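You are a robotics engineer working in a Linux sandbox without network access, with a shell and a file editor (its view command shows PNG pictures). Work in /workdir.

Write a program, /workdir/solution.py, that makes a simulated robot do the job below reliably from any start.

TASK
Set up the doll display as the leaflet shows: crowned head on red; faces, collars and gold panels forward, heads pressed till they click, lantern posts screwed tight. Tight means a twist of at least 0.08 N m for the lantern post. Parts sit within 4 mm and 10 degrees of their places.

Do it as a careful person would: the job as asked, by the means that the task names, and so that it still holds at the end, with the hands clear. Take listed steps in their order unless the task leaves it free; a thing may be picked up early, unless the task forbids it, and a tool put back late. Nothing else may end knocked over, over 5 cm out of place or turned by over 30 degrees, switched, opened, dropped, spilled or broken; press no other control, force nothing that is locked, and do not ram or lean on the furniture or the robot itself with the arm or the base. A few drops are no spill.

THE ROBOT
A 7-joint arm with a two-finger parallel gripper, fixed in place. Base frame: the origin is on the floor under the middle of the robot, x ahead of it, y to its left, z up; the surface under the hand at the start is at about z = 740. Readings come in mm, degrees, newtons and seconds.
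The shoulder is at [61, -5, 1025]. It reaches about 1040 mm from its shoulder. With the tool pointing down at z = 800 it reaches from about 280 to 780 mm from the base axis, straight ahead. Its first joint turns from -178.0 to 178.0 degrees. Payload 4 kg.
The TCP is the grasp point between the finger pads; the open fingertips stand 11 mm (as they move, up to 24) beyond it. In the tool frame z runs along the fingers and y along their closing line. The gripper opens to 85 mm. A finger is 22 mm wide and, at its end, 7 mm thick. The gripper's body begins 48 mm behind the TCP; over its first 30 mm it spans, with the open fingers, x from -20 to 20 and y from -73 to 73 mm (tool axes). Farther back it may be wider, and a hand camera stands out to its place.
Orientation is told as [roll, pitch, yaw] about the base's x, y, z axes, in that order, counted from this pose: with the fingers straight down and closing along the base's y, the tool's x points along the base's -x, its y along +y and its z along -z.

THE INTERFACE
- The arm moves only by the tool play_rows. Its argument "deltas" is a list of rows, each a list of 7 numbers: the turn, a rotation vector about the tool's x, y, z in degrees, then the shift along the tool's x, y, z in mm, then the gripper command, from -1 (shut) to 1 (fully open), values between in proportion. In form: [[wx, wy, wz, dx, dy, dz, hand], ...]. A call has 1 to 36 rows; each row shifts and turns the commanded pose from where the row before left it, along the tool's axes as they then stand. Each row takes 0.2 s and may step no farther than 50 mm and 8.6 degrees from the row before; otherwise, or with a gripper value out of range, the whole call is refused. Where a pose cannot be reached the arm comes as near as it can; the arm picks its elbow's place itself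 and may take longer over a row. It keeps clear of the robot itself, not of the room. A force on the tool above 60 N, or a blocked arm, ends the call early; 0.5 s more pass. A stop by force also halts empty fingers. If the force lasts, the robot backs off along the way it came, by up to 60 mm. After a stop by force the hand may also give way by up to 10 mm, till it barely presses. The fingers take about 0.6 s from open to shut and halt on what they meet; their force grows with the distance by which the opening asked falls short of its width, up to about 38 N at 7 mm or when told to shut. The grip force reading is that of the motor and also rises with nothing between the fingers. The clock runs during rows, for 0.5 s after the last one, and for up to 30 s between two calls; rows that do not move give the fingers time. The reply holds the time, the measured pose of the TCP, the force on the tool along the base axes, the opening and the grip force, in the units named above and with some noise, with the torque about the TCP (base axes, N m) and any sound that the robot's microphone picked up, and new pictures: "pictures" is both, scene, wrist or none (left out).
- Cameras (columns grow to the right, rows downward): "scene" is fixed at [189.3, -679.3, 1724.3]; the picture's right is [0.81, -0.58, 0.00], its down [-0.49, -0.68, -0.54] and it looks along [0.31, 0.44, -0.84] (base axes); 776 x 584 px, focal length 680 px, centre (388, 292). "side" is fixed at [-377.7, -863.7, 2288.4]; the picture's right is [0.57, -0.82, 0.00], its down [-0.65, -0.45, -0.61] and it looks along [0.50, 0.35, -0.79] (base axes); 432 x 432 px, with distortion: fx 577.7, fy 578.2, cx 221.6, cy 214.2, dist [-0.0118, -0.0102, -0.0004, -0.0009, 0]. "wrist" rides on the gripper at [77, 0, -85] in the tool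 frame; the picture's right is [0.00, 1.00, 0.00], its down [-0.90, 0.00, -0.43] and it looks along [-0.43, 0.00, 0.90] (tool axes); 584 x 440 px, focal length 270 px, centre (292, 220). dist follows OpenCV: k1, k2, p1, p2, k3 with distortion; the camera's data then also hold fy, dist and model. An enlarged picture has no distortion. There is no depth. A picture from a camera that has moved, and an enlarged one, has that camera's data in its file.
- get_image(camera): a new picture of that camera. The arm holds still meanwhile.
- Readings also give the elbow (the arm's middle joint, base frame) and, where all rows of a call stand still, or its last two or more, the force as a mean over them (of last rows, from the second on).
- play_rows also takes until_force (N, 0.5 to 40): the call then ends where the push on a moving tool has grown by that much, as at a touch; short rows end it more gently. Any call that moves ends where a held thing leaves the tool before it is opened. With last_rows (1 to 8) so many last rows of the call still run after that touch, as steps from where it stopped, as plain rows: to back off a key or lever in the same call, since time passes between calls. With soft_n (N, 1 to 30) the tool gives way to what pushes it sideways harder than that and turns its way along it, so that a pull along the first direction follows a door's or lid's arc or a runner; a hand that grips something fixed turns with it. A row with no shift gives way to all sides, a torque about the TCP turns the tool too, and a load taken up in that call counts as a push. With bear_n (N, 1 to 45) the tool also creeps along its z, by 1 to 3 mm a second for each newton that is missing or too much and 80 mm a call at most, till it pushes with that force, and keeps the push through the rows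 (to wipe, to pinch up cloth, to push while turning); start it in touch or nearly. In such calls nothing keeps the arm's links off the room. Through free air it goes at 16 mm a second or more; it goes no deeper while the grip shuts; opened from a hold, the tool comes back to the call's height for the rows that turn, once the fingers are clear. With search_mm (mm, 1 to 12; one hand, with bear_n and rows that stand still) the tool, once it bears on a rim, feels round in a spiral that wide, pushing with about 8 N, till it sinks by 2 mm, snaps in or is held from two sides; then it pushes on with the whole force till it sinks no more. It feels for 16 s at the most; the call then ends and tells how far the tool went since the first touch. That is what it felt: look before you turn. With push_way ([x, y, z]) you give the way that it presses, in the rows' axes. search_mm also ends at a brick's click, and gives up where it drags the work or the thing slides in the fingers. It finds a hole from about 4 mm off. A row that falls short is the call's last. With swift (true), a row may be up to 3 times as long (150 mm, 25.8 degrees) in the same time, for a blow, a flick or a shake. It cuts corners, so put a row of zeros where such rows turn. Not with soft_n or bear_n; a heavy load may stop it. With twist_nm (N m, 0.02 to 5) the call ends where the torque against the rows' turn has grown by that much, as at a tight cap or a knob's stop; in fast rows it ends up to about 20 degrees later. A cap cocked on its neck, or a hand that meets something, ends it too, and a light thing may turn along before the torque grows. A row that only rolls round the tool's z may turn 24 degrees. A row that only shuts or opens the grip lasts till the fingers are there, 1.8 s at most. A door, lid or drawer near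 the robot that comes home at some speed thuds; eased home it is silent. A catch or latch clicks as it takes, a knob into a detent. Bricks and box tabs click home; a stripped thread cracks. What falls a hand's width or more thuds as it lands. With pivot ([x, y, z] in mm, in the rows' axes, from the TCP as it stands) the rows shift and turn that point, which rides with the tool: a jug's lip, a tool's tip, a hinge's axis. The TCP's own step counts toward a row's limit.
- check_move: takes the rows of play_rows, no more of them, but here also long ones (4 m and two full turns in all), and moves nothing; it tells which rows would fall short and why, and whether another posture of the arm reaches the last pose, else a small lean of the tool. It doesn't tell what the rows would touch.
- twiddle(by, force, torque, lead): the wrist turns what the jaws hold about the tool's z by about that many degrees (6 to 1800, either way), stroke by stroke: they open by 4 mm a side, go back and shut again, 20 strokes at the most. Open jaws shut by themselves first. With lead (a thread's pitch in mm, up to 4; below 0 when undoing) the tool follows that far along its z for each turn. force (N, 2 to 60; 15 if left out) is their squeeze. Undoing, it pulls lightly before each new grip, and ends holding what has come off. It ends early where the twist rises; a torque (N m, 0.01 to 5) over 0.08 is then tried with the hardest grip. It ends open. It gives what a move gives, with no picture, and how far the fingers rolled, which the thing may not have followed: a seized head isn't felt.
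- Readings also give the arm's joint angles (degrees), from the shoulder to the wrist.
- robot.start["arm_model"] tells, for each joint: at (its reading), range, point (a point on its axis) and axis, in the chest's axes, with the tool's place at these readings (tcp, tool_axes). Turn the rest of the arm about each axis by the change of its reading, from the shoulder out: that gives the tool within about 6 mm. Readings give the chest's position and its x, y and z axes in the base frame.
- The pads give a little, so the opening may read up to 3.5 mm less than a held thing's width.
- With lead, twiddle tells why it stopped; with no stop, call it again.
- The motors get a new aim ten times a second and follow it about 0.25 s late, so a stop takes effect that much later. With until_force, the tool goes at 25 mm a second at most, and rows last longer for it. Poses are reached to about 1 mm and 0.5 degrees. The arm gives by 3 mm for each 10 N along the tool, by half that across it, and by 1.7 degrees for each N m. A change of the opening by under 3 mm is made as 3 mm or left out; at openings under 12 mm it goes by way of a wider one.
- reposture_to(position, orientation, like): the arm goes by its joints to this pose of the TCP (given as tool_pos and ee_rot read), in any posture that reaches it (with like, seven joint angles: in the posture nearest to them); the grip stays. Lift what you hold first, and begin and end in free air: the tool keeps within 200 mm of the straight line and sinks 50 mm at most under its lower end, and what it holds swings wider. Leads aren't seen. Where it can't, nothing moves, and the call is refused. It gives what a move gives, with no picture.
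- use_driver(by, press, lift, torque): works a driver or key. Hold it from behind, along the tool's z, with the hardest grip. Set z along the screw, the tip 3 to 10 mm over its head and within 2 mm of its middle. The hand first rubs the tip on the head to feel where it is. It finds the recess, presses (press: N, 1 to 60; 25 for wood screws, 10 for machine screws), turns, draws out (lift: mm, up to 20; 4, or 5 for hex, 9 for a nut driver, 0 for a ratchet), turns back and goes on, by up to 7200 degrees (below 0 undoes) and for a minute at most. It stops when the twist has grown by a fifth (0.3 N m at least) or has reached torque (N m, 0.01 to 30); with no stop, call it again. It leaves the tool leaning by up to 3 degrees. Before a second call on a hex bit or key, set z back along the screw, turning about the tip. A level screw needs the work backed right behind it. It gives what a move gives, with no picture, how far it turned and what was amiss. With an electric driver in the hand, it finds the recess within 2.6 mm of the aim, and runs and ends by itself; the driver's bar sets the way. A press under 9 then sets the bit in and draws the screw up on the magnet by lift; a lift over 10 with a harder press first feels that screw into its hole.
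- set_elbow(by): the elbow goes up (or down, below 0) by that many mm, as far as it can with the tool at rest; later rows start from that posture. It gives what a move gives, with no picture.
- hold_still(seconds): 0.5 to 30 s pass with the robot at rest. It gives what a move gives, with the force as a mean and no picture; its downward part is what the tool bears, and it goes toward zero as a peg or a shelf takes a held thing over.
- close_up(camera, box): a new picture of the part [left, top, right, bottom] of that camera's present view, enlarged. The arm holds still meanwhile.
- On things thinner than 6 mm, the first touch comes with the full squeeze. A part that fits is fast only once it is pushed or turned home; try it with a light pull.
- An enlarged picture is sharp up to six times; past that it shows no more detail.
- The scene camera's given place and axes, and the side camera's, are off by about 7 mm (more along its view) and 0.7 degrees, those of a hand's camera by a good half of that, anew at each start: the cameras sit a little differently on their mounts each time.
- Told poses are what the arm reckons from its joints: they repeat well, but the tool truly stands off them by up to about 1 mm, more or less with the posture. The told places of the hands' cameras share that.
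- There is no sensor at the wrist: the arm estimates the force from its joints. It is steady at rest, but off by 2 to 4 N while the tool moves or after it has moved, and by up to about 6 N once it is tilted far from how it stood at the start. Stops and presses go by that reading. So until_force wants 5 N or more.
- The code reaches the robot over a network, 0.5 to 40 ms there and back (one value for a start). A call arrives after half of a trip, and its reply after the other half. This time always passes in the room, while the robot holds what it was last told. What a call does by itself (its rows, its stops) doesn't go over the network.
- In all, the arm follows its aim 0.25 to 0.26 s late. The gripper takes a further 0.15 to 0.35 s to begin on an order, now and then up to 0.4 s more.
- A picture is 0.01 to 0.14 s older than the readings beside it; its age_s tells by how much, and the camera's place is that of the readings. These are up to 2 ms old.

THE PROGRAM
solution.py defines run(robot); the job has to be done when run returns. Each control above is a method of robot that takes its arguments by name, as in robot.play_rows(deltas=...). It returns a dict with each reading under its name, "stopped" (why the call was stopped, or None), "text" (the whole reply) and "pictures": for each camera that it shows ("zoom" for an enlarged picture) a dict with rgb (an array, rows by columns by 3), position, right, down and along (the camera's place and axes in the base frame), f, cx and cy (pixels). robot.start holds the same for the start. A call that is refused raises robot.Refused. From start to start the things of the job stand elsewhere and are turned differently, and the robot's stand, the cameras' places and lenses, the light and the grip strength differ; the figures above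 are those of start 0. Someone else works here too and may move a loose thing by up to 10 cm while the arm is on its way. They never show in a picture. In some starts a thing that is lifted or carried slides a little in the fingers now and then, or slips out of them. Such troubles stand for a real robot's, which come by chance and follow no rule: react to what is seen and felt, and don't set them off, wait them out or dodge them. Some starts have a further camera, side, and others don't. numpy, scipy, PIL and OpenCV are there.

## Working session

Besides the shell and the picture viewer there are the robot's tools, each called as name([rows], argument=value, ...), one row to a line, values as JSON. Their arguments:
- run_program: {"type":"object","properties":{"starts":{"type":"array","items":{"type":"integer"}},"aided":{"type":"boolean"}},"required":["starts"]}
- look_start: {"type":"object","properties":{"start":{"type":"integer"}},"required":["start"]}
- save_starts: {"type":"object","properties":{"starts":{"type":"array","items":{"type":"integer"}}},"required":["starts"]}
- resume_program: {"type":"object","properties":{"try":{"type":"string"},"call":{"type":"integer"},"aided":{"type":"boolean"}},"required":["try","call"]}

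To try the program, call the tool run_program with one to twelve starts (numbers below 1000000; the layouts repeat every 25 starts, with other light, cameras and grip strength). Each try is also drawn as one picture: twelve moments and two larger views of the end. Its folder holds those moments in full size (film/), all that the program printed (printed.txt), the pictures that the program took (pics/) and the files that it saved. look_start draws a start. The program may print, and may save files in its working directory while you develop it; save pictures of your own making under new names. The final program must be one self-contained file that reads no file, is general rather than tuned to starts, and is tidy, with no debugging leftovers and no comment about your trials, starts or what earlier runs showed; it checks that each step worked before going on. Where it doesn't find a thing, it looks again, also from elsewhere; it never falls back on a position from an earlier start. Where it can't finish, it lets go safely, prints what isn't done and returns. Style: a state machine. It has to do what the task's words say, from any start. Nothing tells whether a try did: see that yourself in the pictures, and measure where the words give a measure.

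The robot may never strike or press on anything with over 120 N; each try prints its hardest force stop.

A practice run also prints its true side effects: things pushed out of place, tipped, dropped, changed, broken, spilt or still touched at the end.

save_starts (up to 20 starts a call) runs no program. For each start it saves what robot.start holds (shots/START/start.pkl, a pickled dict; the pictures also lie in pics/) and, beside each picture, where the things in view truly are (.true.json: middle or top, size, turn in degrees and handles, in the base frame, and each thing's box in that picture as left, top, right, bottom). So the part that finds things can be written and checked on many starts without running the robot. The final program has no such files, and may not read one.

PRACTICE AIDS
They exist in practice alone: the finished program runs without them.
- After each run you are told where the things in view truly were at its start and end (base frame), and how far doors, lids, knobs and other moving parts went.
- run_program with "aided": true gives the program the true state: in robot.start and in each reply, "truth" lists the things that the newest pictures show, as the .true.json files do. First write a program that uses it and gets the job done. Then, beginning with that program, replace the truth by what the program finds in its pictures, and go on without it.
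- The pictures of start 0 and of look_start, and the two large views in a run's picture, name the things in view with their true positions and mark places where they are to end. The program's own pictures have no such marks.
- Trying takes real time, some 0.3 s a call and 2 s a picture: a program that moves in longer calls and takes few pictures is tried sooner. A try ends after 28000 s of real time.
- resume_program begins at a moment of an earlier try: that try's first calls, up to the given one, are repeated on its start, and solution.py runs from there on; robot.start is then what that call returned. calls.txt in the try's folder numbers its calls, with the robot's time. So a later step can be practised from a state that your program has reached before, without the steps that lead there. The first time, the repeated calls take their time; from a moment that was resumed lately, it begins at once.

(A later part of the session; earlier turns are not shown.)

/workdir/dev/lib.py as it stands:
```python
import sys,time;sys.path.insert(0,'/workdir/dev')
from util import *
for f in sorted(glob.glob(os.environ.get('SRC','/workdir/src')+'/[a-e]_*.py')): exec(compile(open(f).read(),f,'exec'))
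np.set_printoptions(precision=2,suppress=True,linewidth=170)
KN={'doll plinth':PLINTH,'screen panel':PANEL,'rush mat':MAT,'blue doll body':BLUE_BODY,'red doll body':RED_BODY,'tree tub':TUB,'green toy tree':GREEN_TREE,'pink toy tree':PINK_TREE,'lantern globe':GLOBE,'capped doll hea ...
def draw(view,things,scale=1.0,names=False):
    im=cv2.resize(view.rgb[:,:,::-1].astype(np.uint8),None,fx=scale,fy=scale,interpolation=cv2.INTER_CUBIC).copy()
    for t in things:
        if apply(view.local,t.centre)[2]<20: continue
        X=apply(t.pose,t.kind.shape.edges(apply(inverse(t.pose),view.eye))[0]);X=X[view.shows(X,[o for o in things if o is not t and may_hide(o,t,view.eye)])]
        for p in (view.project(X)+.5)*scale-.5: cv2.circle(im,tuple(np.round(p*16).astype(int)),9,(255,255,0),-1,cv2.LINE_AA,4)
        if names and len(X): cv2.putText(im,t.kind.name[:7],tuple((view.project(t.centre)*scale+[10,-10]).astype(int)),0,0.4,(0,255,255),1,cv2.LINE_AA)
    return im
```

```bash
cd /workdir; cat src/f_task.py
```

```text
# ---------------------------------------------------------------------------- the job

TOUCH = 7.0             # the force, in N, that counts as a touch
TIGHT = 0.08            # the twist, in N m, at which a post counts as tight
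THREAD = 1700.0         # the turn in which a post goes down its stud
MOST_TROUBLES = 9       # with one part, before the job is given up
MOST_STATES = 90        # likewise
MOST_FUMBLES = 3        # troubles in one grasp, before the part is set down and taken anew
# Where a part that has missed its holder is tried next: along the camera's view, and across it.
POKES = ((0, 0), (1.8, 0), (-1.8, 0), (0, 1.6), (0, -1.6), (3.6, 0), (-3.6, 0), (1.8, 1.8), (-1.8, -1.8), (1.8, -1.8), (-1.8, 1.8))
SLOT_POKES = (0, 0.9, -0.9, 1.8, -1.8, 2.7, -2.7)


@dataclass(eq=False)
class Job:
    kind: Kind
    seat: np.ndarray
    part: Thing = None
    placed: bool = False
    done: bool = False
    clicked: bool = False
    turned: float = 0
    troubles: int = 0
    fumbles: int = 0
    states: int = 0

    @property
    def proud(self):
        """How far the part still stands above its seat."""
        return self.kind.proud * (max(0.0, 1 - self.turned / THREAD) if self.kind is POST else not self.clicked)


class Builder:
    """The state machine. Each state is a method that returns the next one."""

    def __init__(self, robot):
        self.arm = Arm(robot)
        self.camera = Camera(self.arm)
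        self.plinth, self.rack, self.block = Thing(PLINTH), Thing(RACK), Thing(BLOCK)
        self.fixtures = [self.plinth, self.rack, self.block, Thing(LEAFLET)]
        self.jobs = [Job(kind, seat) for kind, seat in LEAFLET_ORDER]
        self.parts = [Thing(job.kind) for job in self.jobs if job.kind is not PANEL]
        self.parts += [Thing(PANEL, slot, self.rack) for slot in RACK_SLOTS]
        self.job = self.jobs[0]
        self.table = self.transfer = self.goal = None
        self.last_seen, self.doubted, self.inspected = {}, set(), set()
        self.set_up = False

    def run(self):
        state = self.survey
        while state and self.job.troubles <= MOST_TROUBLES and self.job.states <= MOST_STATES:
            self.job.states += 1
            try:
                state = state()
            except Exception as trouble:
                print(f"{self.job.kind.name}: {trouble}")
                self.job.troubles += 1
                self.job.fumbles += 1
                state = self.recover
        if state:
            self.give_up()
        self.report()

    # ------------------------------------------------------------------------ what is known

    @property
    def things(self):
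        return present(self.fixtures + self.parts)

    @property
    def others(self):
        return [thing for thing in self.things if thing is not self.job.part]

    @property
    def lost(self):
        return [thing for thing in self.fixtures + self.parts if thing.place is None]

    @property
    def holding(self):
        return self.job.part is not None and self.job.part.holder is self.arm

    @property
    def grasp_spent(self):
        return self.holding and self.job.fumbles >= MOST_FUMBLES

    def empty_seats(self, stand, seats, step):
        """Those of a stand's seats that hold nothing, each turned in steps of so many degrees."""
        filled = [apply(rider.place, rider.kind.shape.centre) for rider in riders_of(stand, self.things)]
        seats = [seat for seat in seats if all(np.linalg.norm((seat[:3, 3] - place)[:2]) > 25 for place in filled)]
        return [seat @ turn("z", yaw) for seat in seats for yaw in range(0, 360, step)]

    def lose(self, thing):
        self.last_seen[thing] = Thing(thing.kind, thing.pose)
        thing.place = thing.holder = None

    def check_hold(self):
        if self.holding and self.arm.gap < max(self.transfer.grip.width - 6, 3):
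            self.lose(self.job.part)
            raise Trouble("it slipped out of the fingers")

    def roadmap(self):
        if self.holding:
            return Roadmap(Obstacles(self.others), self.arm.gap, Thing(self.job.kind, self.job.part.place))
        return Roadmap(Obstacles(self.things), self.arm.opening)

    def gain_room(self, room):
        """Raises the hand a little, if this room round it is tight and the arm can."""
        if room < FREE and np.isfinite(strain(raised(self.arm.aim, 30))):
            self.arm.go(raised(self.arm.aim, 30), stride=15)

    def travel(self, pose, opening=None):
        """Goes through free air to a pose; the fingers narrow as it sets out, or widen once it is there."""
        arm = self.arm
        if arm.wound > 110:
            self.unwind()
        if opening and opening < arm.opening:
            self.gain_room(Obstacles(self.things).arm_room(arm.aim, opening))
            arm.opening = opening
        arrived = arm.follow(self.roadmap().route(arm.aim, pose), rest=1)
        self.check_hold()
        if not arrived:
            raise Trouble("the arm was stopped on its way")
        if opening and opening > arm.opening:
            arm.set_fingers(opening)
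        arm.straighten()

    def unwind(self):
        """Takes the hand high, and the arm by its joints into its plain posture; the wrist is nearly straight there."""
        arm = self.arm
        home = tool_pose([np.clip(heading(arm.pose[:3, 3] - SHOULDER), -45, 75), 8, 92, 0, 25, 0])
        high = shift(*apply(home, (0, 0, -WRIST)) - apply(arm.aim, (0, 0, -WRIST))) @ arm.aim
        for pose in (raised(arm.aim, 80), high, home):
            with contextlib.suppress(Trouble):
                arm.go(pose)
        if arm.pose[2, 3] < 1050:
            raise Trouble("the hand could not be raised")
        arm.reposture(posture(home))

    def view_from(self, poses):
        """A picture from the first of these poses that the arm can get to."""
        for pose in poses:
            if Obstacles(self.others).arm_room(pose, FULL_GAP) >= FREE:
                self.travel(pose, None if self.holding else FULL_GAP)
                return [self.camera.wide(self.things)]
        return []

    def look_round(self):
        """A picture from where the arm stands; the loose things that it shows to be gone count as lost."""
        view = self.camera.wide(self.things)
        for thing in self.things:
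            if thing.holder is None and thing not in self.doubted and is_gone(thing, view, self.things):
                print(f"the {thing.kind.name} has been moved")
                self.doubted.add(thing)
                self.lose(thing)
        return view

    def refresh(self, stand, view):
        """Brings the pose of the plinth, the rack or the block up to date, if the view shows it."""
        if stand and stand.known and sights(stand, [view], self.things, 1):
            if best_fit(stand, [view], self.things, [leeway(stand, 2, 1), leeway(stand, 30, 10)]) < FAIR:
                self.lose(stand)

    def find(self, views, usual, least=GOOD):
        """Looks in the views for what is lost: first for the large things, last for the dark ones.
        least is the quality that a part's fit must have."""
        def rank(thing):
            return 0 if thing is self.plinth else 1 if thing in self.fixtures else 2 + (thing.kind.colour == "black")

        rack_lost = not self.rack.known
        for order, group in itertools.groupby(sorted(self.lost, key=rank), key=rank):
            discover(list(group), views, self.fixtures + self.parts, self.table, usual, least if order > 1 else GOOD)
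        if rack_lost and self.rack.known:
            spin(self.rack, views, self.things, 180)

    # ------------------------------------------------------------------------ finding things

    def survey(self):
        """Looks over the whole table, and calibrates the camera on the plinth."""
        self.unwind()
        views = [view for pose in survey_poses(-5.0 * self.job.troubles) for view in self.view_from([pose])]
        self.table, self.plinth.place = table_outline(views), None
        discover([self.plinth], views, self.fixtures, self.table)
        if not self.plinth.known:
            raise Trouble("the plinth was not found")
        self.adjust_camera(views, 0)
        self.find(views, usual=True)
        for turn_by, tilts in ((-85, (10, 20, 30, 40)), (85, (10, 20, 30, 40)), (0, (35, 20))):
            views += self.view_from(viewpoints(self.plinth.pose[:3, 3], 290, turn_by, tilts))
        self.adjust_camera(views, 3)
        self.find(views, usual=True)
        self.set_up = True
        self.jobs[-3:] = sorted(self.jobs[-3:], key=lambda job: job.seat[0, 3] * apply(inverse(self.plinth.pose), SHOULDER)[0])
        return self.search if self.lost else self.choose

    def adjust_camera(self, views, least):
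        self.camera.mount, self.plinth.pose = calibrate(self.plinth, views, least)
        for view in views:
            view.set_mount(self.camera.mount)

    def search(self):
        """Looks for lost things where they were last, then all over the table."""
        places = [seen.centre * [1, 1, 0] + TABLE_Z * UP for seen in self.last_seen.values()]
        nearby = [poses for place in places for poses in three_sides(place, 360)]
        views = []
        for stations in (nearby, [[pose] for pose in survey_poses(12 - 3 * self.job.troubles)]):
            if self.lost and stations:
                views += [view for poses in stations for view in self.view_from(poses)]
                self.look_in_slots(views)
                missing = [part for part in self.parts if part.place is None]
                self.find(views, usual=False, least=SURE)
                for part in missing:
                    self.look_closer(part, views)
        self.last_seen.clear()
        return self.choose

    def look_in_slots(self, views):
        """Finds the lost panels that have dropped into a slot; they are likelier to face its front."""
        stands = [(stand, seats) for stand, seats in ((self.rack, RACK_SLOTS), (self.plinth, SLOTS)) if stand.known]
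        for panel in [part for part in self.lost if part.kind is PANEL]:
            guesses = [Thing(PANEL, seat, stand) for stand, seats in stands for seat in self.empty_seats(stand, seats, 180)]
            qualities = [(1 if guess.place[1, 1] > 0 else 0.9) * fit_slotted(guess, views, self.things) for guess in guesses]
            if max(qualities, default=0) > SURE:
                panel.holder, panel.place = guesses[np.argmax(qualities)].holder, guesses[np.argmax(qualities)].place

    def look_closer(self, part, views):
        """Finds how a part lies in enlarged pictures: of the spot where the views show it, or else of the likeliest ones.
        A panel that hides its blossoms is taken to have fallen over the shortest way."""
        shown, part.place = copy.copy(part), None
        odd_views = [against_known(view, self.things, self.table) for view in views]
        for spot in [shown.centre] if shown.known else odd_spots(part.kind, odd_views, self.table)[:3]:
            guess = Thing(part.kind, shift(*spot - part.kind.shape.centre))
            closes = [self.camera.zoom(view, guess, (1 if shown.known else 1.5) * part.kind.shape.radius)
                      for poses in three_sides(spot, 270) for view in self.view_from(poses)]
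            if len(closes) > 1:
                discover([part], closes, self.fixtures + self.parts, self.table, usual=False)
            if part.known:
                if part.kind is PANEL:
                    spin(part, closes, self.things, 180)
                    before = self.last_seen.get(part, part).pose
                    part.pose = min(part.pose, upended(part), key=lambda pose: mismatch(PANEL, pose, before)[1])
                pinpoint(part, closes, self.things)
                return
        part.place, part.askew = shown.place, shown.askew

    # ------------------------------------------------------------------------ taking a part

    def choose(self):
        """Takes up the leaflet's next part; of several like ones, the farthest."""
        job = next((job for job in self.jobs if not job.done), None)
        if job is None:
            return self.inspect
        self.job = job
        if job.part is None:
            taken = [other.part for other in self.jobs]
            job.part = max((part for part in self.parts if part.kind is job.kind and part not in taken),
                           key=lambda part: np.linalg.norm(part.centre - SHOULDER) if part.known else 0)
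        if not (job.part.known and self.plinth.known):
            raise Trouble("it or the plinth was not found")
        return self.verify if job.placed else self.plan

    def stopovers(self):
        """Holders with poses where the part can be set down, to be taken anew."""
        part, kind = self.job.part, self.job.kind
        stand, seats = (self.rack, RACK_SLOTS) if kind is PANEL else (self.block, BLOCK_HOLES)
        if stand.known and kind in (*HEADS, *TREES, PANEL) and not self.grasp_spent:
            yield stand, [stand.pose @ seat for seat in self.empty_seats(stand, seats, 180 if kind is PANEL else 30)]
        places = free_spots(part, self.others, self.table)
        for rest in sorted(kind.rests[:4], key=lean):
            if lean(rest) < 135:
                yield None, [shift(*place) @ turn("z", yaw) @ rest for place in places for yaw in range(0, 360, 30)]

    def plan(self):
        """Plans the part's way to its seat; failing that, to a stopover that leads there; failing that, just to a free spot."""
        job, part, kind, others = self.job, self.job.part, self.job.kind, self.others
        seats, held = alike(kind, self.plinth.pose @ job.seat), self.transfer.grip if self.holding else None

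        def best(goals, least):
            return next(transfers(part, goals, others, held, least, job.troubles - 1), None)

        def options(least):
            if not self.grasp_spent:
                yield self.plinth, best(seats, least)
            onward = list(seats)
            for holder, poses in self.stopovers():
                untried = poses
                for _ in range(6):
                    if not untried or not (transfer := best(untried, least)):
                        break
                    if next(transfers(Thing(kind, transfer.goal), onward, others, least=least if kind is PANEL else NEAR), None):
                        yield holder, transfer
                    untried = [pose for pose in untried if max(mismatch(kind, pose, transfer.goal)) > 40]
                onward += [pose for pose in poses if kind is PANEL and lean(pose) < 5]

        for least in (0.1,) if held else (NEAR, 0.1):
            for holder, transfer in options(least):
                if transfer:
                    self.transfer, self.goal = transfer, Thing(kind, transfer.goal)
                    self.goal.hand_over(holder)
                    return self.carry if held else self.approach
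        if held:
            return self.put_down
        self.transfer, self.goal = plucking(part, others), None
< truncated lines 305-424 >
...be made out in the fingers")
        change = np.abs(difference(self.tool_for(self.goal.pose), self.transfer.goal @ self.transfer.grasp))
        if change[:3].max() > 6 or change[3:].max() > 7:
            return self.plan
        return self.slot_in if part.kind is PANEL and holder else self.insert

    def lower(self, home):
        """Lowers the part by touch. True if it comes within this height of its goal."""
        for force in (TOUCH, TOUCH, TOUCH + 5):
            self.arm.go(raised(self.arm.aim, -self.height() - 3), stride=2.5, until_force=force)
            self.check_hold()
            if self.height() < home or abs(self.height() - self.lead) < 1.2:
                break
        return self.height() < home

    def meets_nothing(self):
        """Whether a part that has been lowered goes on past its seat; if so, it is raised again."""
        if self.height() < -2.5 and self.goal.holder and self.arm.go(raised(self.arm.aim, -5), stride=2.5, until_force=TOUCH):
            print(f"{self.job.kind.name}: it met nothing where its seat is")
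            self.arm.go(raised(self.arm.aim, APPROACH), stride=20)
            return True
        return False

    def wiggle(self):
        """Works a part that sticks half-way round and to and fro, as it pushes it on."""
        start, angles = self.job.part.pose, np.arange(60, 721, 60)
        helix = [start @ shift(*apply(turn("z", angle), (1.4, 0, -angle / 160))) @ turn("z", 3 * np.sin(np.radians(angle / 2)))
                 for angle in angles]
        self.arm.follow([self.tool_for(pose) for pose in helix], until_force=2 * TOUCH)
        self.arm.go(self.tool_for(raised(start, self.job.part.pose[2, 3] - start[2, 3] + 1)))

    def insert(self):
        """Sets the part in, and tries nearby where it lands on the rim. One that has gone in part of the way is left to sink."""
        arm, kind, final = self.arm, self.job.kind, self.goal.holder is self.plinth
        along, home = self.goal.pose[:3, 3] - (arm.pose @ self.camera.mount)[:3, 3], kind.proud * final + 2.5
        arm.clicked = False
        for poke in POKES:
            goal = shift(*apply(turn("z", heading(along)), (*poke, 0))) @ self.goal.pose
            arm.settle(raised(self.tool_for(goal), self.lead + 3), stride=10, until_force=2 * TOUCH)
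            if not self.lower(home) and self.height() < self.lead - 1.2:
                self.wiggle()
                self.lower(home)
            if self.meets_nothing():
                return self.put_down
            if self.height() < max(home, self.lead - 4.5) or self.goal.holder is None:
                return self.press if kind in HEADS and final else self.release
            arm.go(raised(arm.aim, max(self.lead + 3 - self.height(), 3)), stride=10)
        raise Trouble("it did not go into its place")

    def slot_in(self):
        """Dips a corner of the leaning panel into its slot, slides it to the slot's end and rights it there.
        Held by its faces, the panel is slid on till it swivels in the fingers, and farther after each failure;
        that takes up any error in its swing."""
        arm, part, grip = self.arm, self.job.part, self.transfer.grip
        early, late = (min(5 * self.job.fumbles, 10), 3) if grip is BY_FACES else (0, 0)
        inward = 6 + 1.9 * early

        def swivelled(angle):
            return part.place @ shift(0, 0, grip.height) @ turn("y", angle) @ shift(0, 0, -grip.height)

        def tool(angle, inward, depth, across=0.0, swivel=0.0):
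            side = np.sign(angle)
            edge = side * PANEL.shape.bounds[1, 0]
            rim = self.goal.pose @ shift(edge - side * inward, across, self.lead)
            return rim @ turn("y", angle) @ shift(-edge, 0, -depth) @ inverse(swivelled(side * swivel))

        def righting(angle, across=0.0):
            depth, steepest = min(5, 0.7 * abs(angle)), angle + np.sign(angle) * early
            return [tool(angle, inward, depth, across)] + [
                tool(share * steepest, -1.3, depth, across, early + late * (1 - share)) for share in (1, 0.7, 0.4, 0.01)]

        def has_room(angle):
            obstacles = Obstacles(self.others)
            return self.is_free(tool(angle, inward, -9)) and self.is_free(tool(angle, -6, -7)) and all(
                np.isfinite(strain(pose)) and obstacles.arm_room(pose, arm.gap) > NEAR for pose in righting(angle))

        leans = (side * size for size in (15, 11, 8, 5) for side in sorted((1, -1), key=lambda side: awkwardness(tool(side * size, 6, 0))))
        angle = next(filter(has_room, leans), None)
        if angle is None:
            self.job.fumbles += MOST_FUMBLES
            raise Trouble("there is no room to lean it")
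        for across in SLOT_POKES:
            path = righting(angle, across)
            arm.settle(tool(angle, inward, -9, across), stride=10, until_force=2 * TOUCH)
            arm.go(path[0], stride=2.5, until_force=TOUCH)
            self.check_hold()
            if arm.pose[2, 3] > tool(angle, inward, -4)[2, 3]:
                self.job.fumbles += MOST_FUMBLES * (grip is BY_FACES)
                break
            if arm.pose[2, 3] < path[0][2, 3] + 2:
                arm.follow(path[1:], stride=3, sweep=2)
                part.place = swivelled(np.sign(angle) * (early + late))
                if self.lower(2.5) or self.height() < self.lead - 6:
                    return self.put_down if self.meets_nothing() else self.release
                break
        arm.go(raised(arm.aim, HOVER + 5), stride=10)
        raise Trouble("it did not go into its place")

    def bear_down(self, forces):
        """Presses the head that the fingers hold till it clicks, with these forces in turn."""
        for force in forces:
            if not self.arm.clicked:
                self.arm.go(raised(self.arm.aim, -12), stride=1.5, until_force=force)
                self.arm.go(raised(self.arm.aim, 1.5))
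        self.job.clicked = self.arm.clicked

    def press(self):
        self.bear_down((18, 24))
        return self.release

    def release(self):
        job, goal = self.job, self.goal
        job.placed, job.turned = goal.holder is self.plinth, 0
        job.part.holder, job.part.place = goal.holder, raised(goal.place, job.proud * job.placed)
        self.arm.set_fingers(self.transfer.gaps[1])
        self.arm.go(raised(self.arm.aim, APPROACH), stride=20)
        return self.verify if job.placed else self.plan

    def put_down(self):
        """Lays the part on a free spot of the table, to look for it there."""
        arm, part = self.arm, self.job.part
        self.travel(raised(laying(part, arm.gap, free_spots(part, self.others, self.table)[0], self.others), 25))
        arm.go(raised(arm.aim, TABLE_Z + 1 - extent(arm.aim, hand_boxes(arm.gap))[0, 2]), stride=2.5, until_force=TOUCH)
        self.lose(part)
        arm.set_fingers(arm.gap + SLACK)
        arm.go(raised(arm.aim, APPROACH), stride=20)
        return self.search

    def is_seated(self, job, close):
        """Whether a job's part shows in its place, where a head may face any way; None if it does not show.
        If it is off its place, that is noted."""
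        part, kind, period = job.part, job.kind, job.kind.period * (job.kind not in HEADS)
        if lean(part.pose) > 90:
            return False
        seat = self.plinth.pose @ raised(job.seat, job.proud)
        part.pose = matched(period * (kind not in BODIES), seat, part.pose)
        if kind is PANEL:
            quality = fit_slotted(part, [close], self.things)
        else:
            quality = fit(part, [close], self.things, (1.5, 1.5, 2, 2, 2, 4 * (kind.period > 0)))
        if kind in HEADS:
            read_face(part, close, self.things)
        seat = matched(period, seat, part.pose)
        distance, angle = mismatch(kind, part.pose, seat)
        if quality >= FAIR and (distance > (5.5 if kind is PANEL else 3.5) or angle > 8):
            return False
        part.pose = seat
        return True if quality >= FAIR else None

    def verify(self):
        """Looks whether the part sits in its place: from where the hand is, and from the front if that leaves a doubt."""
        job, part, seated = self.job, self.job.part, None

        def judge(view):
            close = self.camera.zoom(view, part)
            if job.kind in BODIES + HEADS:
                spin(part, [close], self.things)
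            return self.is_seated(job, close)

        if job.kind not in (*HEADS, PANEL) and not job.troubles:
            view = self.camera.wide(self.things)
            fit(self.plinth, [view], self.things, leeway(self.plinth, 2, 1))
            seated = judge(view)
        for distance, spins in ((250, (0, 60, -60, 120, -120)), (300, (30, -30, 90, -90))):
            for view in () if seated else self.view_from(front_views(Thing(job.kind, job.seat, self.plinth), distance, spins)):
                self.refresh(self.plinth, view)
                if self.last_seen:
                    return self.search
                seated = judge(view)
        job.placed = bool(seated)
        if seated is None or not seated and job.troubles and job.kind is not PANEL:
            self.lose(part)
        if not seated:
            raise Trouble("it does not sit in its place")
        self.doubted.clear()
        if job.kind is POST:
            return self.screw
        if job.kind in HEADS and (not job.clicked or abs(twist_between(part.place, job.seat)) > 5.5):
            return self.adjust_head
        job.done = True
        return self.choose

    def adjust_head(self):
        """Takes a fresh grasp of a head in its body, turns it toward the front by as much as that allows, and presses it."""
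        arm, job, head = self.arm, self.job, self.job.part
        amiss = twist_between(head.place, job.seat)
        goals = ([head.pose @ turn("z", np.clip(amiss, -most, most))] for most in (60, 30, 15))
        ways = (way for goal in goals for way in transfers(head, goal, self.others, variant=job.troubles))
        transfer = next((way for way in ways if np.ptp(posture(np.array([head.pose, way.goal]) @ way.grasp), axis=0).max() < 100), None)
        if transfer is None:
            raise Trouble("there is no room to grasp it in its place")
        self.travel(raised(head.pose @ transfer.grasp, APPROACH), transfer.gaps[0])
        self.refresh(self.plinth, self.look_round())
        if self.last_seen:
            return self.search
        self.reach_down(head.pose @ transfer.grasp)
        self.pinch(transfer.grip.width)
        head.pose = matched(0, head.pose, transfer.goal)
        arm.go(head.pose @ transfer.grasp, sweep=4)
        arm.clicked = job.clicked
        self.bear_down((18, 24, 30))
        arm.set_fingers(transfer.gaps[1])
        arm.go(raised(arm.aim, APPROACH), stride=20)
        if not job.clicked:
            raise Trouble("it did not click")
        return self.verify

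    def screw(self):
        """Turns a post down by its cup, stroke by stroke, till it holds against the fingers."""
        arm, job, post, grip = self.arm, self.job, self.job.part, POST.grips[0]
        pitch, yaws = plan_strokes(post, self.others)
        grasp = grip.tool(yaws[0], pitch)
        self.travel(raised(post.pose @ grasp, APPROACH), grip.width + SLACK)
        self.refresh(self.plinth, self.look_round())
        if self.last_seen:
            return self.search
        start = raised(post.pose @ grasp, POST.proud / 2 - job.proud)
        angles, sweep = (yaws[0] - yaws[1:], 8.4) if pitch else (yaws[0] - yaws[:0:-3][::-1], 23.0)

        def roll(angles, rest=0):
            """Turns the hand about the post, and tells the twist that it then feels."""
            if not arm.follow([arm.aim @ inverse(grasp) @ turn("z", angle) @ grasp for angle in angles], sweep=sweep, rest=rest):
                raise Trouble("the hand was stopped as it turned")
            return arm.twist(post.centre)

        def holds():
            """Compares the twist in a short stroke with that on the way back. Single readings scatter too much to tell."""
            held = np.mean([roll([-4], rest=2) for _ in range(7)])
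            arm.set_fingers(grip.width + SLACK)
            return held - np.mean([roll([4], rest=2) for _ in range(7)]) > TIGHT

        self.reach_down(start)
        for _ in range(int(THREAD / angles[-1]) + 6):
            self.pinch(grip.width)
            if job.turned > THREAD:
                if holds():
                    post.place, job.done = job.seat, True
                    arm.go(raised(start, APPROACH), stride=20)
                    return self.choose
                self.pinch(grip.width)
            roll(-angles)
            arm.set_fingers(grip.width + SLACK)
            roll(angles)
            arm.settle(start)
            job.turned += angles[-1]
        raise Trouble("it did not get tight")

    # ------------------------------------------------------------------------ troubles, and the end

    def recover(self):
        """Rises clear, and takes the job up again from what is known."""
        if not self.set_up:
            return self.survey
        self.check_hold()
        if not self.holding and self.arm.opening == 0:
            self.arm.set_fingers(self.arm.gap + SLACK)
        self.arm.straighten()
        self.gain_room(self.roadmap().room(self.arm.aim))
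        if self.arm.wound > 45:
            self.unwind()
        needed = self.plinth.known and (self.job.part is None or self.job.part.known)
        return self.choose if needed and not self.last_seen else self.search

    def inspect(self):
        """Looks at the topmost parts of the finished display once more; one that is in doubt is verified anew."""
        for view in self.view_from(front_views(self.plinth, 400, (0, 60, -60))):
            self.refresh(self.plinth, view)
            for job in self.jobs:
                if job.kind in (*HEADS, GLOBE, *TREES, PANEL) and job not in self.inspected and self.plinth.known:
                    self.inspected.add(job)
                    if not self.is_seated(job, self.camera.zoom(view, job.part)):
                        self.job, job.done = job, False
                        return self.verify
        return None

    def give_up(self):
        """Sets down what the hand holds, if need be right where it is, and withdraws."""
        arm = self.arm
            if self.holding:
                self.put_down()
            if self.holding:
                arm.go(raised(arm.aim, TABLE_Z - self.job.part.centre[2]), stride=4, until_force=TOUCH)
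                arm.set_fingers(arm.gap + SLACK)
            arm.go(raised(arm.aim, 60), stride=20)

    def report(self):
        undone = [job.kind.name for job in self.jobs if not job.done]
        print("Not done: " + ", ".join(undone) if undone else "The display is set up.")


def run(robot):
    Builder(robot).run()
```

```bash
cd /workdir; sed -n 300,430p src/f_task.py; cut -c1-170 runs/042_start551/log.txt | sed -n '230,400p' | grep -v fit_slotted
```

```text
                    self.goal.hand_over(holder)
                    return self.carry if held else self.approach
        if held:
            return self.put_down
        self.transfer, self.goal = plucking(part, others), None
        if self.transfer:
            return self.approach
        if kind is PANEL and part.holder is None and not part.askew and lean(part.pose) > 45:
            return self.drag
        if part.holder is None:
            self.lose(part)
        raise Trouble("there is no room to grasp it")

    def drag(self):
        """Sets the fingertips on a flat panel that cannot be grasped where it lies, and draws it over the table."""
        arm, panel, gap = self.arm, self.job.part, 30
        self.job.troubles += 1
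        stopovers = [pose for _, poses in self.stopovers() for pose in poses]
        upright = [pose for pose in stopovers if lean(pose) < 5]
        way = next((way for goals in (upright, stopovers) for way in dragging(panel, gap, goals, self.others, self.table)), None)
        if way is None:
            raise Trouble("there is no room to grasp it or to draw it away")
        self.travel(raised(way[0], 15), gap)
        if not arm.go(raised(way[0], -10), stride=2.5, until_force=TOUCH):
            arm.follow(raised(way, arm.aim[2, 3] - way[0, 2, 3] - 2.5), stride=10, sweep=4)
            panel.pose = way[-1] @ inverse(way[0]) @ panel.pose
        self.lose(panel)
        arm.go(raised(arm.aim, APPROACH), stride=20)
        return self.search

    def approach(self):
        """Goes above the part and looks at it closely."""
        part, expected = self.job.part, self.job.part.pose
        self.travel(raised(expected @ self.transfer.grasp, APPROACH), self.transfer.gaps[0])
        view = self.look_round()
        self.refresh(part.holder, view)
        if not self.last_seen:
            self.identify(part, view)
        if self.last_seen:
            return self.search
        part.pose = matched(part.kind.period, part.pose, expected)
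        distance, angle = mismatch(part.kind, part.pose, expected)
        return self.plan if distance > 2.5 or angle > 4 else self.grip

    def identify(self, part, view):
        """Finds a part's exact pose and which way its front is turned; of a head, also whether it is the right one."""
        others = self.others
        if part.holder is None and not part.askew and self.transfer.grip is not BY_FACES:
            best_fit(part, [view], others, [leeway(part, 2, 4), leeway(part, 8, 15)])
        close = self.camera.zoom(view, part)
        quality = fit(part, [close], others, leeway(part, 0.7, 1)) if part.askew else pinpoint(part, [close], others)
        for rests in part.kind.rest_groups if quality < SURE and part.holder is None and not part.askew else ():
            rival = Thing(part.kind, part.pose)
            recognise(rival, [close], others, rests, 6)
            if (trial := pinpoint(rival, [close], others)) > 1.1 * quality:
                quality, part.pose = trial, rival.pose
        if quality < GOOD:
            self.lose(part)
        elif part.kind in HEADS and is_crowned(part, close, others) == (part.kind is CAPPED_HEAD):
            other = next(other for other in self.parts if other.kind in HEADS and other is not part)
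            if other.holder is not self.plinth:
                part.holder, part.place, other.holder, other.place = other.holder, other.place, part.holder, part.place
                raise Trouble("it was the other head")

    def reach_down(self, tool):
        """Lowers the open fingers round a part."""
        self.arm.settle(raised(tool, 24), stride=30)
        if not self.arm.go(tool, stride=5, until_force=TOUCH + 2) and self.arm.pose[2, 3] > tool[2, 3] + 2.5:
            raise Trouble("the fingers met something on their way down")

    def pinch(self, width):
        """Shuts the fingers; opens them again unless they close on something of this width."""
        opening = self.arm.opening
        self.arm.set_fingers(0)
        if not -4.5 < self.arm.gap - width < 2.5:
            self.arm.set_fingers(opening)
            raise Trouble("the fingers did not close on it as they should")

    def grip(self):
        """Takes the part, which the pads centre and square between them, and lifts it. A loose part that is missed is sought anew."""
        arm, part, grasp = self.arm, self.job.part, self.transfer.grasp
        try:
            self.reach_down(part.pose @ grasp)
            self.pinch(self.transfer.grip.width)
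        except Trouble:
            arm.go(raised(arm.aim, APPROACH), stride=20)
            if part.holder is None:
                self.lose(part)
            raise
        missed = difference(inverse(arm.pose) @ part.pose @ grasp, np.eye(4))
        part.holder, part.place, part.askew = arm, motion(missed * [1, 0, 1, 0, 1, 0]) @ inverse(grasp), False
        self.job.fumbles = 0 if self.goal else MOST_FUMBLES
        arm.go(raised(arm.aim, APPROACH), stride=25)
        self.check_hold()
        return self.carry if self.goal else self.plan

    # ------------------------------------------------------------------------ setting it in

    @property
    def lead(self):
        """How far above its goal the part meets what is to hold it."""
        return {None: 0, self.rack: 22, self.block: 15}.get(self.goal.holder, self.job.kind.lead)

    def tool_for(self, pose):
        return pose @ inverse(self.job.part.place)

    def height(self):
        return self.job.part.pose[2, 3] - self.goal.pose[2, 3]

    def is_free(self, tool):
        return np.isfinite(strain(tool)) and self.roadmap().room(tool) > NEAR

    def carry(self):
        """Brings the part above its goal, and looks where the holder is and how the part lies in the fingers.
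        A panel that is held by its faces shows only its edge; that is left to touch."""
        part, holder, grip = self.job.part, self.goal.holder, self.transfer.grip
        self.travel(self.tool_for(raised(self.goal.pose, self.lead + HOVER)))
        view = self.look_round()
        self.refresh(holder, view)
        if self.last_seen:
            return self.search
        seen = grip is BY_FACES or fit_held(part, self.camera.zoom(view, part), self.things, grip) >= FAIR
        self.check_hold()
        if not seen:
            raise Trouble("it could not be made out in the fingers")
        change = np.abs(difference(self.tool_for(self.goal.pose), self.transfer.goal @ self.transfer.grasp))
        if change[:3].max() > 6 or change[3:].max() > 7:
            return self.plan
        return self.slot_in if part.kind is PANEL and holder else self.insert

    def lower(self, home):
 272   426 == plan screen panel
 272   426   plan table w 81.7 gaps (85.0, 85.0) cost 15.5 tilt 30 60 cpu 0.1
 272   426 == approach screen panel
 274   428   best_fit screen panel q=0.65 view [274] moved [ 0.2 -0.4 -0.5  0.   0.   0.1]
 275   428   pinpoint screen panel q=0.67 view [275] moved [-0.   0.1 -0.3  0.  -0.1  0. ]
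 275   428 == grip screen panel
 277   430     play_ 9.0  F [0.4, -1.2, 0.6] Tz 0.01 gap 85.1 q3 4.4   
 278   431     play_   F [0.2, -1.3, 0.9] Tz 0.0 gap 82.1 q3 4.4   
 279   434 == carry screen panel
 281   439     set_e   F [0.8, 1.1, 0.5] Tz -0.04 gap 82.1 q3 20.5 [ -18   77   20   38   40   78 -109]  
 283   440   fit_held screen panel q=0.91 view [283] moved [-0.5  0.  -0.1  0.  -0.2 -0.2]
 283   440 == insert screen panel
 284   440     play_ 14.0 [ 0.7 -0.2  2.3  0.1 -0.2  0.3] F [1.2, 0.5, 0.6] Tz 0.05 gap 82.1 q3 20.8   
 286   443     play_ 7.0 [ 0.2  0.2 -0.7 -0.1  0.1 -0.4] F [1.0, 2.4, 4.6] Tz -0.1 gap 82.1 q3 20.8   
 286   444 == release screen panel
 287   444     play_   F [2.0, 0.9, 0.3] Tz -0.09 gap 85.1 q3 20.8   
 288   447 == plan screen panel
 288   447   plan plinth w 5.8 gaps (27.8, 27.8) cost 0.8 tilt 7 7 cpu 0.0
 288   447 == approach screen panel
 292   454   pinpoint screen panel q=0.14 view [292] moved [-1.2 -2.2  0.  -0.   0.  -6. ]
 292   454   pinpoint screen panel q=0.26 view [292] moved [-0. -0.  0. -0. -0.  0.]
 292   454   pinpoint screen panel q=0.45 view [292] moved [-0.   0.  -0.  -0.   0.  -0.4]
 292   454 == plan screen panel
 292   454   plan plinth w 5.8 gaps (27.8, 27.8) cost 1.1 tilt 15 15 cpu 0.0
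 292   454 == approach screen panel
 295   455   pinpoint screen panel q=0.22 view [295] moved [-0.5 -0.9 -0.   0.  -0.  -0.3]
 295   455   pinpoint screen panel q=0.34 view [295] moved [-0.6 -1.  -0.   0.  -0.   0. ]
 295   455   pinpoint screen panel q=0.43 view [295] moved [-0.2 -0.1 -0.   0.  -0.   0.3]
 295   455 == plan screen panel
 295   455   plan plinth w 5.8 gaps (27.8, 27.8) cost 1.2 tilt 15 15 cpu 0.0
 295   455 == approach screen panel
 297   458     set_e   F [-0.2, -1.2, -2.9] Tz 0.1 gap 27.2 q3 -19.0 [-58  62 -19  30   5  79  52]  
 299   459   pinpoint screen panel q=0.2 view [299] moved [-0.2  0.  -0.  -0.   0.  -2.1]
 299   459   pinpoint screen panel q=0.65 view [299] moved [-0.  -0.   0.  -0.1  0.1  0. ]
 299   459   pinpoint screen panel q=0.33 view [299] moved [ 0.2  0.1 -0.   0.   0.   2.7]
 299   459 == plan screen panel
 299   459   plan table w 81.7 gaps (85.0, 85.0) cost 15.6 tilt 45 45 cpu 0.2
 299   459 == approach screen panel
 301   464     play_   F [2.2, 0.9, 0.2] Tz -0.18 gap 85.1 q3 31.7   
 302   466     set_e   F [1.4, -0.6, -0.8] Tz 0.0 gap 85.1 q3 25.0 [-25  74  25  39  23  69 -97]  
 303   467   best_fit screen panel q=0.8 view [303] moved [ 0.2 -0.6 -0.5  0.2 -0.1  0.1]
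 304   467   pinpoint screen panel q=0.81 view [304] moved [-0.1  0.1  0.1 -0.1  0.1 -0. ]
 304   467 == grip screen panel
 307   469     play_ 9.0  F [0.2, 0.7, -0.1] Tz 0.04 gap 85.1 q3 25.2   
 308   470     play_   F [0.5, 0.2, -0.7] Tz -0.1 gap 82.1 q3 25.3   
 309   473 == carry screen panel
 312   480   fit_held screen panel q=0.91 view [312] moved [ 0.5  0.2  0.5 -0.2  0.1  0.3]
 312   480 == insert screen panel
 313   480     play_ 14.0 [ 0.4 -0.6  2.5 -0.1 -0.2 -0. ] F [0.3, -1.2, -0.4] Tz 0.03 gap 82.1 q3 -2.2   
 314   482     play_ 7.0 [ 0.3 -0.4 -0.1 -0.1 -0.  -0.1] F [0.5, -0.3, 3.9] Tz -0.03 gap 82.1 q3 -2.1   
 314   483 == release screen panel
 315   483     play_   F [0.8, -0.4, -0.3] Tz 0.03 gap 85.1 q3 -2.0   
 316   485 == plan screen panel
 316   485   plan plinth w 5.8 gaps (27.8, 27.8) cost 0.1 tilt 0 0 cpu 0.0
 316   485 == approach screen panel
 320   492   pinpoint screen panel q=0.73 view [320] moved [ 0.7 -0.3  0.  -0.   0.  -0.5]
 320   492 == grip screen panel
 323   494     play_ 9.0  F [-0.6, -1.0, 1.2] Tz 0.0 gap 27.9 q3 -6.6   
 324   495     play_   F [-0.6, -1.1, 1.5] Tz 0.0 gap 6.1 q3 -6.6   
 325   497 == carry screen panel
 327   504   best_fit plinth q=0.83 view [327] moved [ 0.4  0.   0.  -0.  -0.   0. ]
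 327   504 == slot_in screen panel
 328   504     play_ 14.0 [-2.2 -1.  33.5  0.1 14.8  0.2] F [-3.5, -0.6, -1.3] Tz -0.13 gap 6.1 q3 -2.7   
 330   507     play_ 7.0 [-5.8 -0.5 21.3 -0.1 15.1  0.2] F [-2.1, -1.8, 0.4] Tz -0.15 gap 6.1 q3 -2.8   
 332   513     play_ 7.0 [-0.1  0.1  0.1 -0.1  0.5  0.1] F [0.1, 0.4, 0.7] Tz 0.05 gap 6.1 q3 6.2   stopped in row 6: the force on the tool changed by
 332   515 == release screen panel
 333   515     play_   F [0.0, -0.8, -0.2] Tz 0.07 gap 27.9 q3 6.2   
 334   517 == verify screen panel
 337   531     play_   F [0.4, -0.2, -2.6] Tz -0.01 gap 85.1 q3 -40.6   
 338   532   best_fit plinth q=0.78 view [338] moved [-0.2  0.2  0.   0.  -0.  -0. ]
 342   543   best_fit plinth q=0.77 view [342] moved [ 0.  -0.5  0.  -0.  -0.  -0. ]
 343   543   !! Trouble('it does not sit in its place') 
 343   543 == recover screen panel
 343   543 == choose 
 343   543 == plan screen panel
 343   543   plan pluck Grip(height=np.float64(60.3046874999999), width=np.float64(5.800000000000024), depths=(np.float64(9.0),), yaws=(), pitches=(0, 135), cants=(0,), c
 343   543 == approach screen panel
 345   550     set_e   F [-2.6, -1.8, -3.0] Tz -0.24 gap 27.9 q3 -6.0 [-19  61  -6  65 -52  82 -53]  
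 346   552   best_fit plinth q=0.44 view [346] moved [ 0.   0.6  0.   0.  -0.   0.1]
 347   552   pinpoint screen panel q=0.78 view [347] moved [-0.2 -0.  -0.   0.  -0.   0.2]
 347   552 == grip screen panel
 349   554     play_ 9.0  F [-2.4, -2.5, -1.8] Tz -0.33 gap 27.9 q3 -6.2   
 350   555     play_   F [-2.6, -2.7, -1.8] Tz -0.37 gap 6.1 q3 -6.2   
 351   558 == plan screen panel
 351   558   plan put_down Grip(height=np.float64(60.3046874999999), width=np.float64(5.800000000000024), depths=(np.float64(9.0),), yaws=(), pitches=(0, 135), cants=(0,)
 351   558 == put_down screen panel
 353   566     set_e   F [0.1, 0.4, -2.4] Tz -0.01 gap 6.1 q3 20.2 [ -31   49   20   86   27   40 -132]  
 354   568     play_ 7.0  F [1.6, 1.2, -0.7] Tz -0.11 gap 6.1 q3 21.0   stopped in row 12: the force on the tool changed b
 355   571     play_   F [1.7, 1.0, -0.4] Tz -0.13 gap 16.7 q3 21.1   
 356   573 == search screen panel
 358   578     play_   F [-0.8, 0.5, -3.3] Tz -0.22 gap 85.1 q3 -39.7   
 359   579     set_e   F [-1.0, -0.2, -2.0] Tz -0.02 gap 85.1 q3 -9.1 [-92  40  -9  70 -24  75  30]  
 373   595   found screen panel [ 361.1 -503.1  742.7] lean 90 hd 30  [367, 370, 373]
 373   595   pinpoint screen panel q=0.74 view [367, 370, 373] moved [ 0.   0.  -0.1 -0.   0.  -0. ]
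 373   595   lost [] askew [] cpu 7.3 mount [-0.   1.2  4.5  0.6 -0.2  0.2]
 373   595 == choose 
 373   595 == plan screen panel
 373   595   plan table w 81.7 gaps (85.0, 85.0) cost 14.8 tilt 30 60 cpu 0.1
 373   595 == approach screen panel
 375   602   best_fit screen panel q=0.91 view [375] moved [ 0.  -0.  -0.1  0.2 -0.3  0. ]
 376   602   pinpoint screen panel q=0.94 view [376] moved [ 0.2  0.3 -0.5 -0.1  0.1 -0.1]
 376   602 == grip screen panel
 378   604     play_ 9.0  F [-0.6, -0.3, -1.5] Tz 0.06 gap 85.1 q3 4.6   
 379   605     play_   F [-1.8, -0.3, -2.2] Tz 0.0 gap 82.1 q3 4.7   
 380   608 == carry screen panel
 382   613     set_e   F [1.9, 1.3, -2.5] Tz -0.19 gap 82.1 q3 26.0 [ -16   78   26   37   35   77 -107]  
 384   615   fit_held screen panel q=0.92 view [384] moved [-1.  -0.3 -0.2 -0.2 -0.   0.2]
 384   615 == insert screen panel
 385   615     play_ 14.0 [-0.1 -0.1  2.6 -0.1 -0.2 -0.1] F [1.2, 1.4, -2.1] Tz 0.04 gap 82.1 q3 24.4   
 386   617     play_ 7.0 [-0.1 -0.1 -0.9 -0.1 -0.  -0.2] F [1.9, -0.4, 2.8] Tz -0.21 gap 82.1 q3 24.4   
 386   618 == release screen panel
 387   618     play_   F [0.5, 0.2, -1.7] Tz -0.03 gap 85.1 q3 24.4   
 388   620 == plan screen panel
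 388   620   plan plinth w 5.8 gaps (27.8, 27.8) cost 0.7 tilt 8 7 cpu 0.0
 388   620 == approach screen panel
 392   626   pinpoint screen panel q=0.1 view [392] moved [-0.6 -1.5  0.  -0.  -0.   6.5]
 392   626   pinpoint screen panel q=0.49 view [392] moved [ 0.1 -0.  -0.3  0.1 -0.1  0.1]
 392   626   pinpoint screen panel q=0.38 view [392] moved [-0.3  0.2 -0.  -0.   0.  -0.7]
 392   626 == plan screen panel
 392   626   plan table w 81.7 gaps (85.0, 85.0) cost 15.7 tilt 45 45 cpu 0.2
 392   626 == approach screen panel
 394   631     play_   F [-0.8, 0.5, -0.2] Tz 0.09 gap 84.7 q3 17.8   
 395   632   best_fit screen panel q=0.78 view [395] moved [-15.  -25.5   0.4  -0.3   0.2  -0.2]
 396   632   pinpoint screen panel q=0.82 view [396] moved [ 0.1 -0.   0.1 -0.1  0.1  0.1]
 396   632 == plan screen panel
 396   632   plan table w 81.7 gaps (85.0, 85.0) cost 15.8 tilt 45 45 cpu 0.1
 396   632 == approach screen panel
 398   633   best_fit screen panel q=0.81 view [398] moved [ 0.1  0.1  0.2 -0.2  0.1 -0. ]
 399   633   pinpoint screen panel q=0.81 view [399] moved [-0.2 -0.1  0.1 -0.   0.  -0. ]
 399   633 == grip screen panel
 401   635     play_ 9.0  F [1.2, 2.5, -0.2] Tz 0.05 gap 84.7 q3 19.4   
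 402   636     play_   F [0.6, 2.0, -0.6] Tz 0.02 gap 82.1 q3 19.3   
 403   639 == carry screen panel
 406   646   fit_held screen panel q=0.91 view [406] moved [-0.4 -0.3  0.5 -0.2 -0.4 -0.2]
 406   646 == insert screen panel
 407   646     play_ 14.0 [-0.3 -0.2  2.7  0.1 -0.  -0.3] F [-0.5, 0.6, -1.9] Tz 0.19 gap 82.1 q3 -6.5   
 408   648     play_ 7.0 [-0.  -0.8 -0.5 -0.  -0.  -0.3] F [-0.1, 2.3, 3.5] Tz 0.15 gap 82.1 q3 -7.3   
 408   649 == release screen panel
 409   649     play_   F [0.6, 1.1, -0.6] Tz 0.18 gap 85.1 q3 -7.3   
 410   650     play_   F [1.3, 0.9, -1.2] Tz -0.12 gap 85.1 q3 -8.5  HEARD thud 
 410   652 == plan screen panel
 410   652   plan plinth w 5.8 gaps (27.8, 27.8) cost -0.6 tilt 0 0 cpu 0.0
 410   652 == approach screen panel
 415   666   pinpoint screen panel q=0.0 view [415] moved [ 0.9  1.1  0.  -0.  -0.  -4.7]
 415   666   pinpoint screen panel q=0.43 view [415] moved [ 63.3 107.5   0.   -0.2  -0.3 180. ]
 415   666   pinpoint screen panel q=0.4 view [415] moved [ 0.1  0.4 -0.   0.  -0.   0.1]
 415   666 == plan screen panel
 415   666   plan table w 81.7 gaps (85.0, 85.0) cost 15.9 tilt 30 60 cpu 0.1
 415   666 == approach screen panel
 417   674     play_   F [-1.3, -1.9, -1.5] Tz -0.07 gap 28.3 q3 -39.3   
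 418   675     play_   F [-1.5, -1.9, -1.4] Tz -0.08 gap 85.1 q3 -39.3   
 419   676     set_e   F [-2.0, -1.9, -1.1] Tz -0.17 gap 85.1 q3 -12.8 [-73  69 -13  41 -12  89 128]  
 420   678   best_fit screen panel q=0.9 view [420] moved [16.2 28.2  0.2  0.1 -0.1  0.1]
 421   678   pinpoint screen panel q=0.87 view [421] moved [-0.   0.1  0.   0.  -0.   0. ]
 421   678 == plan screen panel
 421   678   plan table w 81.7 gaps (85.0, 85.0) cost 15.8 tilt 30 60 cpu 0.1
 421   678 == approach screen panel
 423   680   best_fit screen panel q=0.87 view [423] moved [ 0.2 -0.1 -0.1 -0.2  0.1 -0. ]
 424   680   pinpoint screen panel q=0.83 view [424] moved [-0.2  0.2  0.4 -0.   0.   0. ]
 424   680 == grip screen panel
 426   681     play_ 9.0  F [-1.8, -0.5, 0.1] Tz -0.17 gap 85.1 q3 -11.2   
 427   682     play_   F [-1.9, -0.7, -0.2] Tz -0.17 gap 82.1 q3 -11.2   
```

```bash
cd /workdir; ls runs/042_start551/pics | sed -n 20,50p; cat runs/042_start551/calls.txt | sed -n 92,104p | cut -c1-300; cat dev/show.py
```

```text
022_wrist.png
024_wrist.json
024_wrist.png
026_wrist.json
026_wrist.png
029_wrist.json
029_wrist.png
031_wrist.json
031_wrist.png
033_wrist.json
033_wrist.png
036_wrist.json
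036_wrist.png
039_wrist.json
039_wrist.png
041_wrist.json
041_wrist.png
044_wrist.json
044_wrist.png
045_zoom.json
045_zoom.png
058_wrist.json
058_wrist.png
060_wrist.json
060_wrist.png
062_wrist.json
062_wrist.png
065_wrist.json
065_wrist.png
066_zoom.json
066_zoom.png
92 157.4 s get_image
93 157.5 s close_up
94 159.2 s play_rows
95 159.9 s play_rows
96 161.1 s play_rows
97 162.4 s play_rows
98 163.5 s play_rows
99 164.7 s play_rows
100 170.2 s play_rows
101 170.2 s get_image
102 172.4 s play_rows
103 173.7 s play_rows
104 173.7 s get_image
"""show.py RUN cols scale n1 n2 ... : views with the model drawn over them (fitted poses where recorded)"""
from lib import *
KINDS={k.name:k for k in list(globals().values()) if isinstance(k,Kind)}
class FakeArm:
    def __init__(s,pose): s.pose=pose
def load_view(run,n,fitted=True):
    D=pickle.load(open('/workdir/runs/%s/v/%04d.pkl'%(run,n),'rb'));p=D['pic']
    v=View(dict(rgb=cv2.imdecode(p['jpg'],1),f=p['f'],cx=p['cx'],cy=p['cy']),D['pose'],D['gap'],D['mount']);v.set_tone(D['tone']);v.id=n;v.gap=D['gap']
    T=[Thing(KINDS[k],place) for k,place,h in D['world']];arm=FakeArm(D['pose'])
    for t,(k,place,h) in zip(T,D['world']): t.holder=None if h is None else arm if h=='arm' else T[h]
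    v.fitted=[]
    f='/workdir/runs/%s/v/fits.pkl'%run
    if fitted and os.path.exists(f):
        for i,name,before,after in pickle.load(open(f,'rb')):
            if i==n:
                c=[t for t in T if t.known and t.kind.name==name]
                if c:
                    t=min(c,key=lambda t:np.linalg.norm(t.pose[:3,3]-before[:3,3]));t.pose=after;v.fitted.append(t)
    return v,T
def tile(ims,cols):
    h=max(i.shape[0] for i in ims);w=max(i.shape[1] for i in ims);rows=-(-len(ims)//cols)
    S=np.zeros((rows*h,cols*w,3),np.uint8)
    for k,i in enumerate(ims): S[k//cols*h:k//cols*h+i.shape[0],k%cols*w:k%cols*w+i.shape[1]]=i
    return S
if __name__=='__main__':
    cols,scale=int(sys.argv[2]),float(sys.argv[3]);ims=[];run=sys.argv[1]
    for a in sys.argv[4:]:
        if '_start' in a: run=a;continue
        raw=a.endswith('r');n=int(a.rstrip('r'))
        v,T=load_view(run,n);im=draw(v,[] if raw else present(T),scale)
        cv2.putText(im,run[4:]+' '+str(n),(5,16),0,0.55,(0,255,255),1,cv2.LINE_AA);ims.append(im)
    cv2.imwrite('/tmp/s.png',tile(ims,cols))
```

```bash
cd /workdir; cat src/[a-f]_*.py > solution.py; python -m py_compile solution.py && python -m pyflakes solution.py; wc -l solution.py; grep -n "open(\|pickle\|truth\|imwrite" solution.py; rm -rf tmp/src_043; cp -r src tmp/src_043; md5sum solution.py
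```

```text
2444 solution.py
4e59f3fa37e6e7e3e5a52b624e52b7c2  solution.py
python3.13: No module named pyflakes
```

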